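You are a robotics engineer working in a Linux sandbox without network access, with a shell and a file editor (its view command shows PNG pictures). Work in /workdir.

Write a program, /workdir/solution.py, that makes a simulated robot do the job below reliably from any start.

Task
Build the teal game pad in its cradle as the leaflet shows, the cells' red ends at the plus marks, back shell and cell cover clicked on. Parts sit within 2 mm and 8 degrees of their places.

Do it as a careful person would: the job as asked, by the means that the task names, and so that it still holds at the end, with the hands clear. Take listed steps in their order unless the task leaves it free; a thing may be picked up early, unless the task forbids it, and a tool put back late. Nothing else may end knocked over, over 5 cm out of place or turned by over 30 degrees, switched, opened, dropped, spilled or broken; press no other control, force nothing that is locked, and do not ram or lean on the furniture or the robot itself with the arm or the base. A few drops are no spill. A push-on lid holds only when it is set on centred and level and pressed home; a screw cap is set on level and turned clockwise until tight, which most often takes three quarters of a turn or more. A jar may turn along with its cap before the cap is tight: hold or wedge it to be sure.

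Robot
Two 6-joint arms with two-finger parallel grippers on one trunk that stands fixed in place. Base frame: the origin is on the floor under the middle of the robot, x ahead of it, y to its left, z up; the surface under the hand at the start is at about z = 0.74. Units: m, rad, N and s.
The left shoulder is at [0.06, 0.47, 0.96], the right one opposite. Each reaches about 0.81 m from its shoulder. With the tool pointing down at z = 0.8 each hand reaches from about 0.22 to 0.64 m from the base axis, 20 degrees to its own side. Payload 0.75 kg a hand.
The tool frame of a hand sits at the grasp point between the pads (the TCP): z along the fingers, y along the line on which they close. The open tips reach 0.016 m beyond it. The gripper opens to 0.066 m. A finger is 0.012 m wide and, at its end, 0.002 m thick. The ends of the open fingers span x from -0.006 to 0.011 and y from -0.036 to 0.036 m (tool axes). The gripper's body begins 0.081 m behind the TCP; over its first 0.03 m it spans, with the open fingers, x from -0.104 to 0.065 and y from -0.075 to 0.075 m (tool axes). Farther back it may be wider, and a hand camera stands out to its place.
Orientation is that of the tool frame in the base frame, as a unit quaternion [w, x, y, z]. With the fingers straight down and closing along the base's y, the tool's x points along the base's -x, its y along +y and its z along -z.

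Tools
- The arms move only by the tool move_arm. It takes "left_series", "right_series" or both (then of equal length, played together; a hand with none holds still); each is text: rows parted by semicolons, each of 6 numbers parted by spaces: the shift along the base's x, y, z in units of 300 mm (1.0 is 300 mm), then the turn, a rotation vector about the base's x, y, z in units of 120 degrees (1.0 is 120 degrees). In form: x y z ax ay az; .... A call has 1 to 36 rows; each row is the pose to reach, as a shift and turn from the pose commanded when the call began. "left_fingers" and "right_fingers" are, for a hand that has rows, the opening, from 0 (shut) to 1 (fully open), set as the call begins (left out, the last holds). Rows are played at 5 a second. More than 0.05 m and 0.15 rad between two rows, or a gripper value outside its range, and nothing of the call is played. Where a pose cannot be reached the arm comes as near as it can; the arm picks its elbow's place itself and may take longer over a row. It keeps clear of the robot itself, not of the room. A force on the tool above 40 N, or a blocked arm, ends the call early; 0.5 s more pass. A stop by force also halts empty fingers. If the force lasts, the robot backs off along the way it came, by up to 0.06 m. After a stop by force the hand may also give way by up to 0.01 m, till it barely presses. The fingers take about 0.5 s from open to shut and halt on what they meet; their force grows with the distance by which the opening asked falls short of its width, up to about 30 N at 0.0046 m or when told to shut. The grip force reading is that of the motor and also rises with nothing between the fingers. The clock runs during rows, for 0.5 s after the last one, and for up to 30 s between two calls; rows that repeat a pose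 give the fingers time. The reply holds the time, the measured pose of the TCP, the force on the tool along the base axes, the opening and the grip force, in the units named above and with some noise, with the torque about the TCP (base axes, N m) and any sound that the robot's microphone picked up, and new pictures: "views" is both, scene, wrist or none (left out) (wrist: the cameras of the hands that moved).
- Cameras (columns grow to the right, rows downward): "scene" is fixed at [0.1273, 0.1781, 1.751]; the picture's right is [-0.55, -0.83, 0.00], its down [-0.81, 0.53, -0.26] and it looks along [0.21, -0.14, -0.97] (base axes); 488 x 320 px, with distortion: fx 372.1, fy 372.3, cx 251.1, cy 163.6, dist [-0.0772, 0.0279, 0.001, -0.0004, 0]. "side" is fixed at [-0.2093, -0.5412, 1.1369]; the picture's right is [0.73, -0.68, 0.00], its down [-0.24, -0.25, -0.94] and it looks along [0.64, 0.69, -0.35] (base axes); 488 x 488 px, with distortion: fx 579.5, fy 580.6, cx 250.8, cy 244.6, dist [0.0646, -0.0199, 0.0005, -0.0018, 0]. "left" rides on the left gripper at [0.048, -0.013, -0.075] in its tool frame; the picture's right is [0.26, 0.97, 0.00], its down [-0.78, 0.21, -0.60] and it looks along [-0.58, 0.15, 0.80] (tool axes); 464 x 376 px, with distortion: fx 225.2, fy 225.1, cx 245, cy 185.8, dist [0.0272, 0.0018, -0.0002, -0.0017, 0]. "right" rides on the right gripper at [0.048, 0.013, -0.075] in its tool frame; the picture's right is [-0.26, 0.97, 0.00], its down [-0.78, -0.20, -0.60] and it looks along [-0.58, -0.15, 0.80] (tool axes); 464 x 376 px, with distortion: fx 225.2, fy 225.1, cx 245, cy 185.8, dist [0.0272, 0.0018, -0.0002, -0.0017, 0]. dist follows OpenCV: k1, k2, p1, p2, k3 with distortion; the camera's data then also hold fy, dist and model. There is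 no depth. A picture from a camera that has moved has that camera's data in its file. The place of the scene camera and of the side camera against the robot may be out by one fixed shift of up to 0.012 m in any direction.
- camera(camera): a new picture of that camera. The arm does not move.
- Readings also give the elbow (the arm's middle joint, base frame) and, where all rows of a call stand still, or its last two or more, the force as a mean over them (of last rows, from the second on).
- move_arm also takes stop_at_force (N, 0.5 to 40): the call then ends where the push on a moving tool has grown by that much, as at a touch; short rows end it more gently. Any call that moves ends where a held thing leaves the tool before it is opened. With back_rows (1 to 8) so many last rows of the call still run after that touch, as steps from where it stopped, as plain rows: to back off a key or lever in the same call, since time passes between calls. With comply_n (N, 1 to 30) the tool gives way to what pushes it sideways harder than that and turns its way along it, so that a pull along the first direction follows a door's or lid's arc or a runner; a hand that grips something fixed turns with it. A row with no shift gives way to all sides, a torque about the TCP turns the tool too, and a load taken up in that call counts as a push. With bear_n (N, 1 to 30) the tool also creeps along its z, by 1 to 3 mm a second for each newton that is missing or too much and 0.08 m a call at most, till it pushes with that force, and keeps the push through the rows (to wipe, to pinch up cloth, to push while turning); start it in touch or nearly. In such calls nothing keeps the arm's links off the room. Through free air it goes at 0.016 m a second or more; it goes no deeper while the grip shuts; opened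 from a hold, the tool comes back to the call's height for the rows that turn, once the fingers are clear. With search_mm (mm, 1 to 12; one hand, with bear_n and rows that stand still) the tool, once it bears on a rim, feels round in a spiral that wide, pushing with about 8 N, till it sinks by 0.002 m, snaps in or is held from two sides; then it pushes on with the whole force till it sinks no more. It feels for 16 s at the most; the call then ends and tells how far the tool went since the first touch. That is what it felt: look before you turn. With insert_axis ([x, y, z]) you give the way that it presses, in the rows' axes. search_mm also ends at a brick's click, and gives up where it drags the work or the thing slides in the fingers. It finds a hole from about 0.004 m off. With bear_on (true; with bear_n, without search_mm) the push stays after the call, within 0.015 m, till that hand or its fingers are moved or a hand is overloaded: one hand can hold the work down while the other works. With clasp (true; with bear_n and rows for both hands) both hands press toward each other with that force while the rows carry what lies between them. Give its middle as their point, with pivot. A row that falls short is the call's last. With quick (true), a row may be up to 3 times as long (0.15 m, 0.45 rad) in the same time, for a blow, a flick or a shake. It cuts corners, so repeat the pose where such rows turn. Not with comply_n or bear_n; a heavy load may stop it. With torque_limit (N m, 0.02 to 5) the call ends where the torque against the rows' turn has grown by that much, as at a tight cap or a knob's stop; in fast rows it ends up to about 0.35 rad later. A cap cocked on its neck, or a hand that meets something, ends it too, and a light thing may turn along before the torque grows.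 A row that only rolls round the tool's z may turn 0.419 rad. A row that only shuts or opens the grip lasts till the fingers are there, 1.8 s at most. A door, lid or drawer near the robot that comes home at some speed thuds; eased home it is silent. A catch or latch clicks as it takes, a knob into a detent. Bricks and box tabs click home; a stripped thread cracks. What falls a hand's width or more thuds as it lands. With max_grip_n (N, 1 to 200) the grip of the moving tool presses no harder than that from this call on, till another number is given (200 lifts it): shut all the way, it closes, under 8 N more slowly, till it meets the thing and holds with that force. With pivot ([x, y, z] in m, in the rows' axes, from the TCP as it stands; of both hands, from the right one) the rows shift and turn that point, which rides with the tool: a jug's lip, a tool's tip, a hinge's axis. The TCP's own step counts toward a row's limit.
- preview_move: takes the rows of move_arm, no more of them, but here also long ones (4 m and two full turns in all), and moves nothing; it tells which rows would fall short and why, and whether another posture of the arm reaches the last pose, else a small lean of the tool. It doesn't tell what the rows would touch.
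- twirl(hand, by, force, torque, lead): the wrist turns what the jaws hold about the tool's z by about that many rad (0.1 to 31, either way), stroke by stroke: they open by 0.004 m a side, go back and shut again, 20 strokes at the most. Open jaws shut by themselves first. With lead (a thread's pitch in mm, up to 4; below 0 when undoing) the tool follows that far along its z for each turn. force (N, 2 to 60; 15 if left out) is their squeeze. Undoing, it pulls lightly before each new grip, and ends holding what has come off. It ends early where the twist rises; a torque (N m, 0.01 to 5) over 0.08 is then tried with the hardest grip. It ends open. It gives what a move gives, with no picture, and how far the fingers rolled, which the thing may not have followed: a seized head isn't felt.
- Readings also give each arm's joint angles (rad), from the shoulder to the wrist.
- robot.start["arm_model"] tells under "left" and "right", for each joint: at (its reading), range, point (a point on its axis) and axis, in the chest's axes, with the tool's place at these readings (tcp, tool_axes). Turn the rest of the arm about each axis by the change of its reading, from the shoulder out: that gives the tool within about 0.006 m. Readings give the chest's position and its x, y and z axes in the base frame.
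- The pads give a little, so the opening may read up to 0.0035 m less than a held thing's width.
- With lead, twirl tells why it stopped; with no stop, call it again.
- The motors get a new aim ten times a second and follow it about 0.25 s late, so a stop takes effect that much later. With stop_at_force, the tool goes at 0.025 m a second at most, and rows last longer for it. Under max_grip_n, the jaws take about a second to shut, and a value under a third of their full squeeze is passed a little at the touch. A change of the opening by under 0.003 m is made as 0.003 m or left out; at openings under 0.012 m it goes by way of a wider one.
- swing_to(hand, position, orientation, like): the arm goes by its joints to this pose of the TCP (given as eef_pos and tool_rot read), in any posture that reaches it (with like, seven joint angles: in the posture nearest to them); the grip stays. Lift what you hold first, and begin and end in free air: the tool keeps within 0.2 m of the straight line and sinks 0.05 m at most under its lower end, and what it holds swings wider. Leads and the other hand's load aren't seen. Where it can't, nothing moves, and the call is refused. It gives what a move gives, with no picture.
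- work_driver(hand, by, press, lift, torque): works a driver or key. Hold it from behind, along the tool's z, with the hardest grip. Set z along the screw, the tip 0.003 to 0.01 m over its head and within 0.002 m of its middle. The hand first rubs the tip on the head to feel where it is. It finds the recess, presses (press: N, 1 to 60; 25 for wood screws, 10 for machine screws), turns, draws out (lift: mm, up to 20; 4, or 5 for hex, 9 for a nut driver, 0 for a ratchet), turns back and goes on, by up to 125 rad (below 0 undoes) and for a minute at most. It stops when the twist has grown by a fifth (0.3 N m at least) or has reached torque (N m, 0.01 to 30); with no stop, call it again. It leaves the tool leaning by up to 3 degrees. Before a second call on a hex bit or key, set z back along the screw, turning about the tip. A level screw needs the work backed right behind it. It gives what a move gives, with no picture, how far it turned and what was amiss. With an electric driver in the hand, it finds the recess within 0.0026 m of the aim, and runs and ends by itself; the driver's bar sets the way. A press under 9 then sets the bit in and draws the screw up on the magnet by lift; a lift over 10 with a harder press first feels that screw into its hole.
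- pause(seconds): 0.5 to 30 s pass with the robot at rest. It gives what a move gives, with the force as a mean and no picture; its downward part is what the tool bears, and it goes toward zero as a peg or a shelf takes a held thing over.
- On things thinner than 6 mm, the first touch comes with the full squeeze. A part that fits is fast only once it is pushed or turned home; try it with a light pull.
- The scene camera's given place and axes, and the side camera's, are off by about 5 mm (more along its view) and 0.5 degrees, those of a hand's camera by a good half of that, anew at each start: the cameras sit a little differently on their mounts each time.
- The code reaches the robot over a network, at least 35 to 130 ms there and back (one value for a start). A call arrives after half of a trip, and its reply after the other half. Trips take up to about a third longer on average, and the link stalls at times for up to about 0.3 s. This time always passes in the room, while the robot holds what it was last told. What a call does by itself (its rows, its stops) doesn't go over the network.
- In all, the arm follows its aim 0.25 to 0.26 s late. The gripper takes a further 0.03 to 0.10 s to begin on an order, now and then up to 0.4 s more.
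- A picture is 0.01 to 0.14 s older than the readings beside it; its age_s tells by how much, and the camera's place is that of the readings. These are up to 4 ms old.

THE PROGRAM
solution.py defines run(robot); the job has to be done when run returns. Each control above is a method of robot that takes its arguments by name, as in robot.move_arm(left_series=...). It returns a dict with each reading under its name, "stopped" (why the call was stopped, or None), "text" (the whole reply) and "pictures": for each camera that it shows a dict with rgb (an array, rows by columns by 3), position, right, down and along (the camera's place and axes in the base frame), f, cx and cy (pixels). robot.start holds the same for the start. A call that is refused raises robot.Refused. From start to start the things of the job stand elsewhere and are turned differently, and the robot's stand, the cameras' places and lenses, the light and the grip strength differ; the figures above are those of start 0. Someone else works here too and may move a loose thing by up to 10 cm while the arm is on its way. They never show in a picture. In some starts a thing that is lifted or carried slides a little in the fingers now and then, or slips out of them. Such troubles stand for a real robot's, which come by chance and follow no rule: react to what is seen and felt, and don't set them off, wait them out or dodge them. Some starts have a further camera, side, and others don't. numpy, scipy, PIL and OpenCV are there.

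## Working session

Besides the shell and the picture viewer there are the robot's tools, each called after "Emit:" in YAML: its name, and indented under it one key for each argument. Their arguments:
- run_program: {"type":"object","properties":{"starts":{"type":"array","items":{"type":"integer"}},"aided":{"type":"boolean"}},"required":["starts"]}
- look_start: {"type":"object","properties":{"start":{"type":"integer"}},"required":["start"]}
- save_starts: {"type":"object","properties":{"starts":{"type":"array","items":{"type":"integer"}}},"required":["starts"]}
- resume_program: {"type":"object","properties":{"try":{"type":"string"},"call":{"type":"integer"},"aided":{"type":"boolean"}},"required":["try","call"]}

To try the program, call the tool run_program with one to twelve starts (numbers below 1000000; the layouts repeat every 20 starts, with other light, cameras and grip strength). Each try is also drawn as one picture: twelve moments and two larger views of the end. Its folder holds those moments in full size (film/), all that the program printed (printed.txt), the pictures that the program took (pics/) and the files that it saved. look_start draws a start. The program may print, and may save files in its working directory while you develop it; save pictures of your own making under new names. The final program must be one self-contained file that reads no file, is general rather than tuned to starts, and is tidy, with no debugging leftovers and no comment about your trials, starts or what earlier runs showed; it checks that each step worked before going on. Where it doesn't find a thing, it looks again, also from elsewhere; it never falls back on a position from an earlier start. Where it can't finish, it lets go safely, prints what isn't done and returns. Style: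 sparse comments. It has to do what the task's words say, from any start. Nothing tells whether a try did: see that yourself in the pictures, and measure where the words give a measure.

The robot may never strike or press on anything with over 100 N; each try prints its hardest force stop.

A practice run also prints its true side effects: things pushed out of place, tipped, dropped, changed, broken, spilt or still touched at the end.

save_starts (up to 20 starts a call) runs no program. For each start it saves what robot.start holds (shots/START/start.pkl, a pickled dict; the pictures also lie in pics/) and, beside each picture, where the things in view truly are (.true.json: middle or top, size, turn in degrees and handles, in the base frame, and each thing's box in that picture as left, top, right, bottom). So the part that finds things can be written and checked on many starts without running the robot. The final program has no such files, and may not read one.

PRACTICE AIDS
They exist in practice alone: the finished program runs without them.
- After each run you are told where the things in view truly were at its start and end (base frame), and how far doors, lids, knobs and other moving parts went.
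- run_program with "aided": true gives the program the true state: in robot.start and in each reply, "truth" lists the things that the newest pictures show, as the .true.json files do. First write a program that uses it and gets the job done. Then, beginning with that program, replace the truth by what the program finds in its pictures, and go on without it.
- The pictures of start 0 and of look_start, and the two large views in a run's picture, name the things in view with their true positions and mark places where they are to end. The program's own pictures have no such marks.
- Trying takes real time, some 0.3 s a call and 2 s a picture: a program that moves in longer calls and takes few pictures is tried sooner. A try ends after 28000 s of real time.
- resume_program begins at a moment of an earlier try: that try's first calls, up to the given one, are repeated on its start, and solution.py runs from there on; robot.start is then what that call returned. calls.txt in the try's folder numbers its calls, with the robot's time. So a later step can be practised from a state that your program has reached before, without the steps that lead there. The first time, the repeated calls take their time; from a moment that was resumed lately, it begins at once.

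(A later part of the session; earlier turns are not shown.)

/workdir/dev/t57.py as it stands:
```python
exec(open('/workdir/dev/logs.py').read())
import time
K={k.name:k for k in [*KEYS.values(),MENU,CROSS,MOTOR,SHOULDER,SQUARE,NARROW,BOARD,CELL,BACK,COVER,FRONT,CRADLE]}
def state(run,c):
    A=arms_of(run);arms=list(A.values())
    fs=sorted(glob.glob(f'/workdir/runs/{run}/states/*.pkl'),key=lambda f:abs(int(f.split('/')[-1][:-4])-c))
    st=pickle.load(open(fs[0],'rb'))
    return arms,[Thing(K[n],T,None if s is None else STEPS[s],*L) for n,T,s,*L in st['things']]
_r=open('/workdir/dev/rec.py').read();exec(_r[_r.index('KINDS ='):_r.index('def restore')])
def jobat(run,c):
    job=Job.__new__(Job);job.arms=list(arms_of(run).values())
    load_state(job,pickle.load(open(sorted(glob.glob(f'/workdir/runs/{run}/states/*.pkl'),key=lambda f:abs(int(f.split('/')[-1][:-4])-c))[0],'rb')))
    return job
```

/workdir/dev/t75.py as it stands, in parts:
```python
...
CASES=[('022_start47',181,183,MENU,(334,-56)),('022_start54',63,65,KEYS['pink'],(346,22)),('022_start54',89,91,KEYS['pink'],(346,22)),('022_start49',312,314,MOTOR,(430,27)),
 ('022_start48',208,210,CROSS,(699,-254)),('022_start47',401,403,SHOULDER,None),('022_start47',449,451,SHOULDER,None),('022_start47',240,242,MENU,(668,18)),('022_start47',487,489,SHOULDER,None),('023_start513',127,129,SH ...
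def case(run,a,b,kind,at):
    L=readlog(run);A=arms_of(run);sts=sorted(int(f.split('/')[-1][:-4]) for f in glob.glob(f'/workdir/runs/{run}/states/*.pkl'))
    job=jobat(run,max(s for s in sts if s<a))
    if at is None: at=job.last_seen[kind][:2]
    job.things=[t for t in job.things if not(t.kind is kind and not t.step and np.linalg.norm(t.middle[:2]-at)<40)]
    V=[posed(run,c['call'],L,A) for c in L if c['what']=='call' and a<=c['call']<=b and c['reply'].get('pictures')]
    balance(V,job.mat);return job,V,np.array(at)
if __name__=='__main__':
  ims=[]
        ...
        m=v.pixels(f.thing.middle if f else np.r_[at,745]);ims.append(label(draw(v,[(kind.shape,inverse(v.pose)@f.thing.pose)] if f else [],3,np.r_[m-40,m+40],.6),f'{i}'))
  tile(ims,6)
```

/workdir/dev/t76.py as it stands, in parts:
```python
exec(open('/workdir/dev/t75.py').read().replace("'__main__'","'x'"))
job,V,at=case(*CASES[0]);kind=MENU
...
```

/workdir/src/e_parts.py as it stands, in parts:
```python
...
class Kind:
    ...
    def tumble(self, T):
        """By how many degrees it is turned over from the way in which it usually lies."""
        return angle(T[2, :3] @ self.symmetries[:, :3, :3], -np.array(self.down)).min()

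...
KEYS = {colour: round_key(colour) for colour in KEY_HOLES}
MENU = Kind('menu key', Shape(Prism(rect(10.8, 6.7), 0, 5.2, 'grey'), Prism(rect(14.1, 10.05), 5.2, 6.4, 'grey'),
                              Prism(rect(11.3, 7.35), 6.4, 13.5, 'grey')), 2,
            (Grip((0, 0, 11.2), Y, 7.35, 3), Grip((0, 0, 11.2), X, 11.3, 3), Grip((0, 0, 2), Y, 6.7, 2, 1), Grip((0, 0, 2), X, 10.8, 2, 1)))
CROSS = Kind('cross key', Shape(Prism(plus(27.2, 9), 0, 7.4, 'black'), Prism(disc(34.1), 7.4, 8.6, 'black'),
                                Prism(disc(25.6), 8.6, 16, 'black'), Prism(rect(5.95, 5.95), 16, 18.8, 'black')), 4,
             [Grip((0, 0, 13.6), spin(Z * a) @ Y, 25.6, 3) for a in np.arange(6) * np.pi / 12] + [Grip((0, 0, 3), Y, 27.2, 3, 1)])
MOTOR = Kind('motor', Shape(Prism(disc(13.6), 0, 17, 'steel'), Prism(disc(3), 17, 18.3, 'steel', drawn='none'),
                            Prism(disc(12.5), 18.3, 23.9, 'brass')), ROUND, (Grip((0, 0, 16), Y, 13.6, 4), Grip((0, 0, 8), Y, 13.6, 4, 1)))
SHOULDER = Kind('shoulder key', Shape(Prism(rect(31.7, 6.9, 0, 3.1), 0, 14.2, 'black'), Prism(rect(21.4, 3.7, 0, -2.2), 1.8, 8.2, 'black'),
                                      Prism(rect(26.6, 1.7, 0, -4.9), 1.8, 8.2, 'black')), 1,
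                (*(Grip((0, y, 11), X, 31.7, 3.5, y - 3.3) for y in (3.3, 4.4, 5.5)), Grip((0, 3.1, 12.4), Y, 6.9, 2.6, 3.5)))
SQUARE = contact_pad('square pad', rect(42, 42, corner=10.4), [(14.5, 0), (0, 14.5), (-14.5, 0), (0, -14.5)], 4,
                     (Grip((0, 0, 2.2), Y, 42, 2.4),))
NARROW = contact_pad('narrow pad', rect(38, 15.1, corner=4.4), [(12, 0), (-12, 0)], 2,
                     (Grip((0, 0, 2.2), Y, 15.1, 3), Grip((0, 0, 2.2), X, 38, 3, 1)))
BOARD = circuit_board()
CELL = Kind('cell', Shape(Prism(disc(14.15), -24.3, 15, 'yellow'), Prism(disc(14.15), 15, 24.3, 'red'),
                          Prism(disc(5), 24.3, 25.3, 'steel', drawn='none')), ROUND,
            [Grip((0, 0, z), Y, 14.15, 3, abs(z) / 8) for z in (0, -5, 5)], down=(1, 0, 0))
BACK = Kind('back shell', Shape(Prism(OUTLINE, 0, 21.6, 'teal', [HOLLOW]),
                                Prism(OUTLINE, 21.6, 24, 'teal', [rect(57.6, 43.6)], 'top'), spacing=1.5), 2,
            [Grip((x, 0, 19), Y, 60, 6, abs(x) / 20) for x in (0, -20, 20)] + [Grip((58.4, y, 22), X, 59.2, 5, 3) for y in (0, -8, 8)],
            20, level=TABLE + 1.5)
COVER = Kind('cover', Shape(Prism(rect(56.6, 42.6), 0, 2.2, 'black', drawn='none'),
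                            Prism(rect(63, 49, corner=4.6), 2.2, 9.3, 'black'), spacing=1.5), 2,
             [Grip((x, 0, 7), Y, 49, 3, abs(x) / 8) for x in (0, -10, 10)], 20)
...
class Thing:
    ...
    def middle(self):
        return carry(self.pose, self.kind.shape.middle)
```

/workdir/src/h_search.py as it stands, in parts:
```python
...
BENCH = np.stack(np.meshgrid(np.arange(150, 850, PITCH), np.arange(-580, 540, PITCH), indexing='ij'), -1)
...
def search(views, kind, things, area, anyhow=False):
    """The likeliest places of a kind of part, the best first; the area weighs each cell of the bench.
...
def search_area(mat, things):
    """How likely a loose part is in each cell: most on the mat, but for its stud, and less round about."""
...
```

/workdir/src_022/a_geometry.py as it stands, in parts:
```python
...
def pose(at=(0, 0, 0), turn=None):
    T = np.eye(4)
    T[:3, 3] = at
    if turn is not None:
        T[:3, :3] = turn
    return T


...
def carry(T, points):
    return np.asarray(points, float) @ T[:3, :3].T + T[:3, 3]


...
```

```bash
cd /workdir && sed -i 's/3,np.r_\[m-40,m+40\],.6),f.{i}.))/5,np.r_[m-36,m+36],.6),f"{i} {f.thing.pose[2,:3].round(2) if f else 0}"))/; s/tile(ims,6)/tile(ims,3)/' dev/t75.py && python dev/t75.py "[3,5,8]" >/dev/null; python - <<'EOF'
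exec(open('/workdir/dev/eng.py').read())
for k in (SHOULDER,MENU,KEYS['pink'],MOTOR,CROSS,CELL,COVER,SQUARE,NARROW,BACK,BOARD): print(k.name,[(round(k.tumble(r)),r[2,:3].round(2).tolist(),round(carry(r,k.shape.middle)[2],1)) for r in k.rests])
EOF
```

```text
shoulder key [(0, [0.0, 0.0, 1.0], np.float64(7.1)), (18, [0.0, 0.32, 0.95], np.float64(7.0)), (90, [-0.0, -1.0, 0.0], np.float64(6.2)), (90, [0.0, 1.0, 0.0], np.float64(6.2)), (132, [0.0, 0.74, -0.67], np.float64(5.3)), (180, [-0.0, 0.0, -1.0], np.float64(7.1))]
menu key [(0, [0.0, 0.0, 1.0], np.float64(6.8)), (72, [0.0, 0.95, 0.31], np.float64(5.3)), (72, [-0.95, 0.0, 0.3], np.float64(7.2)), (101, [-0.0, -0.98, -0.19], np.float64(4.9)), (101, [0.98, 0.0, -0.19], np.float64(6.8)), (180, [-0.0, 0.0, -1.0], np.float64(6.8))]
pink key [(0, [0.0, 0.0, 1.0], np.float64(7.2)), (71, [-0.95, 0.0, 0.32], np.float64(7.6)), (90, [-1.0, 0.0, 0.0], np.float64(7.5)), (106, [-0.96, 0.0, -0.27], np.float64(7.2)), (180, [-0.0, 0.0, -1.0], np.float64(7.2))]
motor [(0, [0.0, 0.0, 1.0], np.float64(12.0)), (90, [-1.0, 0.0, 0.0], np.float64(6.8)), (180, [-0.0, 0.0, -1.0], np.float64(12.0))]
cross key [(0, [0.0, 0.0, 1.0], np.float64(9.4)), (164, [-0.27, 0.0, -0.96], np.float64(9.9)), (180, [-0.0, 0.0, -1.0], np.float64(9.4))]
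cell [(0, [-1.0, 0.0, 0.0], np.float64(7.1))]
cover [(0, [0.0, 0.0, 1.0], np.float64(4.6)), (180, [-0.0, 0.0, -1.0], np.float64(4.6))]
square pad [(0, [0.0, 0.0, 1.0], np.float64(2.0)), (180, [-0.0, 0.0, -1.0], np.float64(2.0))]
narrow pad [(0, [0.0, 0.0, 1.0], np.float64(2.0)), (180, [-0.0, 0.0, -1.0], np.float64(2.0))]
back shell [(0, [0.0, 0.0, 1.0], np.float64(12.0)), (180, [-0.0, 0.0, -1.0], np.float64(12.0))]
board [(0, [0.0, 0.0, 1.0], np.float64(6.4))]
```

View /workdir/tmp/a.png

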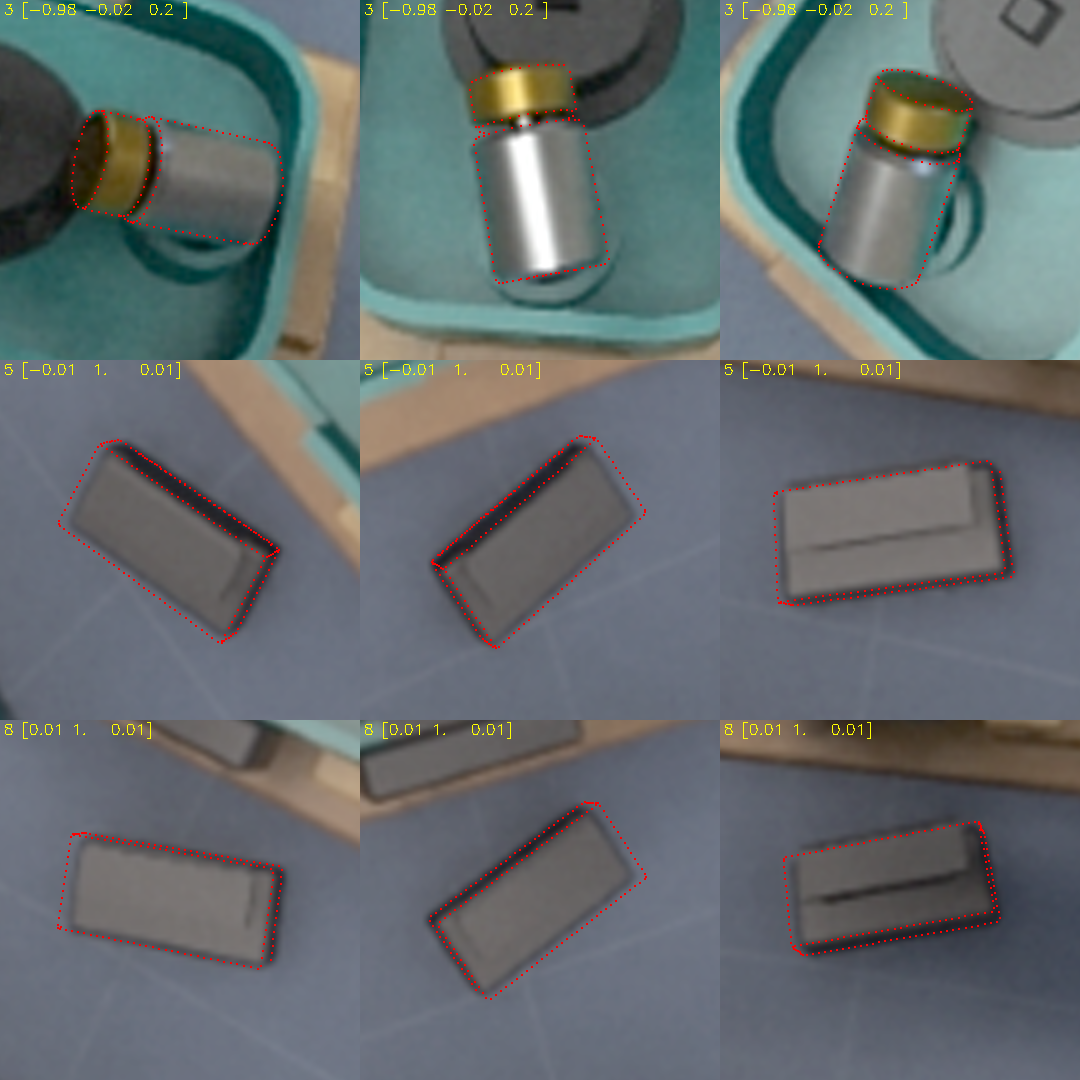

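```bash
cd /workdir && cat > dev/t77.py <<'EOF'
exec(open('/workdir/dev/t75.py').read().replace("'__main__'","'x'"))
_assign=assign
def assign(found,*a):
    top=max(found,key=lambda f:f.score)
    for f in sorted([f for f in found if np.linalg.norm(f.thing.middle-top.thing.middle)<9],key=lambda f:-f.score)[:8]:
        print('   %.2f ev %.0f'%(f.score,sum(s.evidence for s in f.sightings)),f.thing.middle.round(),f.thing.pose[2,:3].round(2),'z->',f.thing.pose[:2,2].round(1),np.array([s.support for s in f.sightings]))
    return _assign(found,*a)
for i in (1,3,5,6,8):
    run,a,b,kind,at=CASES[i];job,V,at=case(*CASES[i]);print(i)
    area=search_area(job.mat,[t for t in job.things if t.local is None])*(np.linalg.norm(BENCH-at,axis=2)<60)
    search(V,kind,job.things,area,True)
EOF
python dev/t77.py
```

```text
1
   0.59 ev 47 [346.  22. 747.] [-0.96  0.01 -0.27] z-> [-0.9 -0.4] [0.66 0.64 0.66]
   0.55 ev 43 [346.  22. 747.] [-0.95 -0.01  0.32] z-> [0.9 0.4] [0.58 0.63 0.6 ]
   0.53 ev 39 [346.  22. 747.] [-1.  0. -0.] z-> [-0.9 -0.4] [0.62 0.57 0.56]
   0.52 ev 39 [346.  22. 746.] [-1.  0.  0.] z-> [0.9 0.4] [0.52 0.64 0.55]
   0.52 ev 39 [346.  22. 746.] [-1. -0.  0.] z-> [0.9 0.4] [0.53 0.63 0.56]
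   0.41 ev 31 [346.  21. 746.] [-0.96 -0.01 -0.27] z-> [-0.8 -0.6] [0.38 0.52 0.49]
   0.40 ev 32 [346.  22. 746.] [-0.95  0.01  0.32] z-> [0.7 0.6] [0.4  0.5  0.45]
   0.38 ev 19 [348.  22. 747.] [-0. -0.  1.] z-> [0. 0.] [0.37 0.46 0.35]
3
   0.53 ev 63 [429.  27. 768.] [-0.98 -0.02  0.2 ] z-> [-0.2  0.9] [0.63 0.7  0.66]
   0.40 ev 44 [430.  28. 767.] [-0.94  0.    0.35] z-> [-0.3  0.9] [0.37 0.54 0.64]
   0.33 ev 30 [430.  24. 764.] [-1.    0.01 -0.03] z-> [-0.1  1. ] [0.4  0.45 0.67]
   0.20 ev 19 [432.  28. 765.] [-1.   -0.    0.04] z-> [-0.8  0.7] [0.31 0.41 0.26]
5
   0.68 ev 70 [532.  55. 743.] [-0.01  1.    0.01] z-> [1.  0.3] [0.78 0.83 0.85]
   0.66 ev 69 [532.  55. 743.] [ 0.    1.   -0.02] z-> [-1.  -0.3] [0.78 0.77 0.83]
   0.65 ev 63 [531.  55. 742.] [-0.02  1.    0.  ] z-> [1.  0.3] [0.56 0.83 0.85]
   0.60 ev 62 [532.  55. 742.] [ 0.05  1.   -0.01] z-> [-1.  -0.3] [0.56 0.76 0.82]
   0.56 ev 66 [533.  56. 743.] [-0.01  0.74 -0.67] z-> [-0.7 -0.2] [0.48 0.75 0.77]
   0.46 ev 63 [532.  55. 745.] [-0.   -1.   -0.01] z-> [-1.  -0.3] [0.43 0.57 0.62]
   0.46 ev 74 [532.  55. 746.] [ 0.   -1.   -0.01] z-> [1.  0.3] [0.65 0.55 0.53]
   0.39 ev 45 [533.  55. 748.] [0.   0.32 0.95] z-> [0.3 0.1] [0.48 0.47 0.49]
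6
   0.54 ev 53 [534.  56. 743.] [ 0.02  1.   -0.01] z-> [-0.9 -0.3] [0.61 0.73 0.53]
   0.49 ev 51 [534.  55. 744.] [0.02 1.   0.01] z-> [-0.9 -0.3] [0.75 0.59 0.53]
   0.47 ev 45 [534.  55. 745.] [-0.01  1.   -0.  ] z-> [0.9 0.3] [0.63 0.54 0.49]
   0.46 ev 46 [533.  56. 745.] [-0.01  1.   -0.01] z-> [0.9 0.3] [0.65 0.58 0.48]
   0.42 ev 49 [535.  56. 744.] [-0.    0.74 -0.67] z-> [-0.7 -0.2] [0.41 0.39 0.68]
   0.41 ev 68 [534.  55. 747.] [ 0.   -1.    0.01] z-> [0.9 0.3] [0.48 0.48 0.55]
   0.41 ev 67 [534.  55. 748.] [ 0. -1.  0.] z-> [0.9 0.3] [0.48 0.48 0.54]
   0.41 ev 48 [535.  55. 746.] [-0.01 -0.01  1.  ] z-> [-0.  0.] [0.41 0.5  0.47]
8
   0.62 ev 64 [502.  49. 764.] [-0.05 -0.02  1.  ] z-> [ 0.  -0.1] [0.67 0.77 0.68]
   0.62 ev 64 [502.  49. 764.] [-0.05 -0.02  1.  ] z-> [ 0.  -0.1] [0.67 0.77 0.68]
   0.62 ev 64 [502.  49. 764.] [-0.05 -0.02  1.  ] z-> [ 0.  -0.1] [0.67 0.77 0.68]
   0.59 ev 63 [502.  49. 765.] [-0.06 -0.04  1.  ] z-> [ 0.  -0.1] [0.72 0.71 0.68]
   0.59 ev 63 [502.  49. 765.] [-0.06 -0.04  1.  ] z-> [ 0.  -0.1] [0.72 0.71 0.68]
   0.59 ev 63 [502.  49. 765.] [-0.06 -0.04  1.  ] z-> [ 0.  -0.1] [0.72 0.71 0.68]
   0.38 ev 60 [503.  50. 771.] [-0.05 -1.    0.02] z-> [-1.  0.] [0.66 0.69 0.36]
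   0.38 ev 60 [503.  50. 771.] [-0.05 -1.    0.02] z-> [-1.  0.] [0.66 0.69 0.36]
```

```bash
cd /workdir && wc -l src/*.py dev/rec.py && cat build.sh
```

```text
   226 src/a_geometry.py
   245 src/b_arm.py
   217 src/c_vision.py
    87 src/d_fingers.py
   185 src/e_parts.py
    46 src/f_calibration.py
   170 src/g_planning.py
   281 src/h_search.py
   535 src/i_job.py
    61 dev/rec.py
  2053 total
#!/bin/bash
cd /workdir; cat src/*.py dev/rec.py "$@" > solution.py; python -c "import ast;ast.parse(open('solution.py').read())"
```

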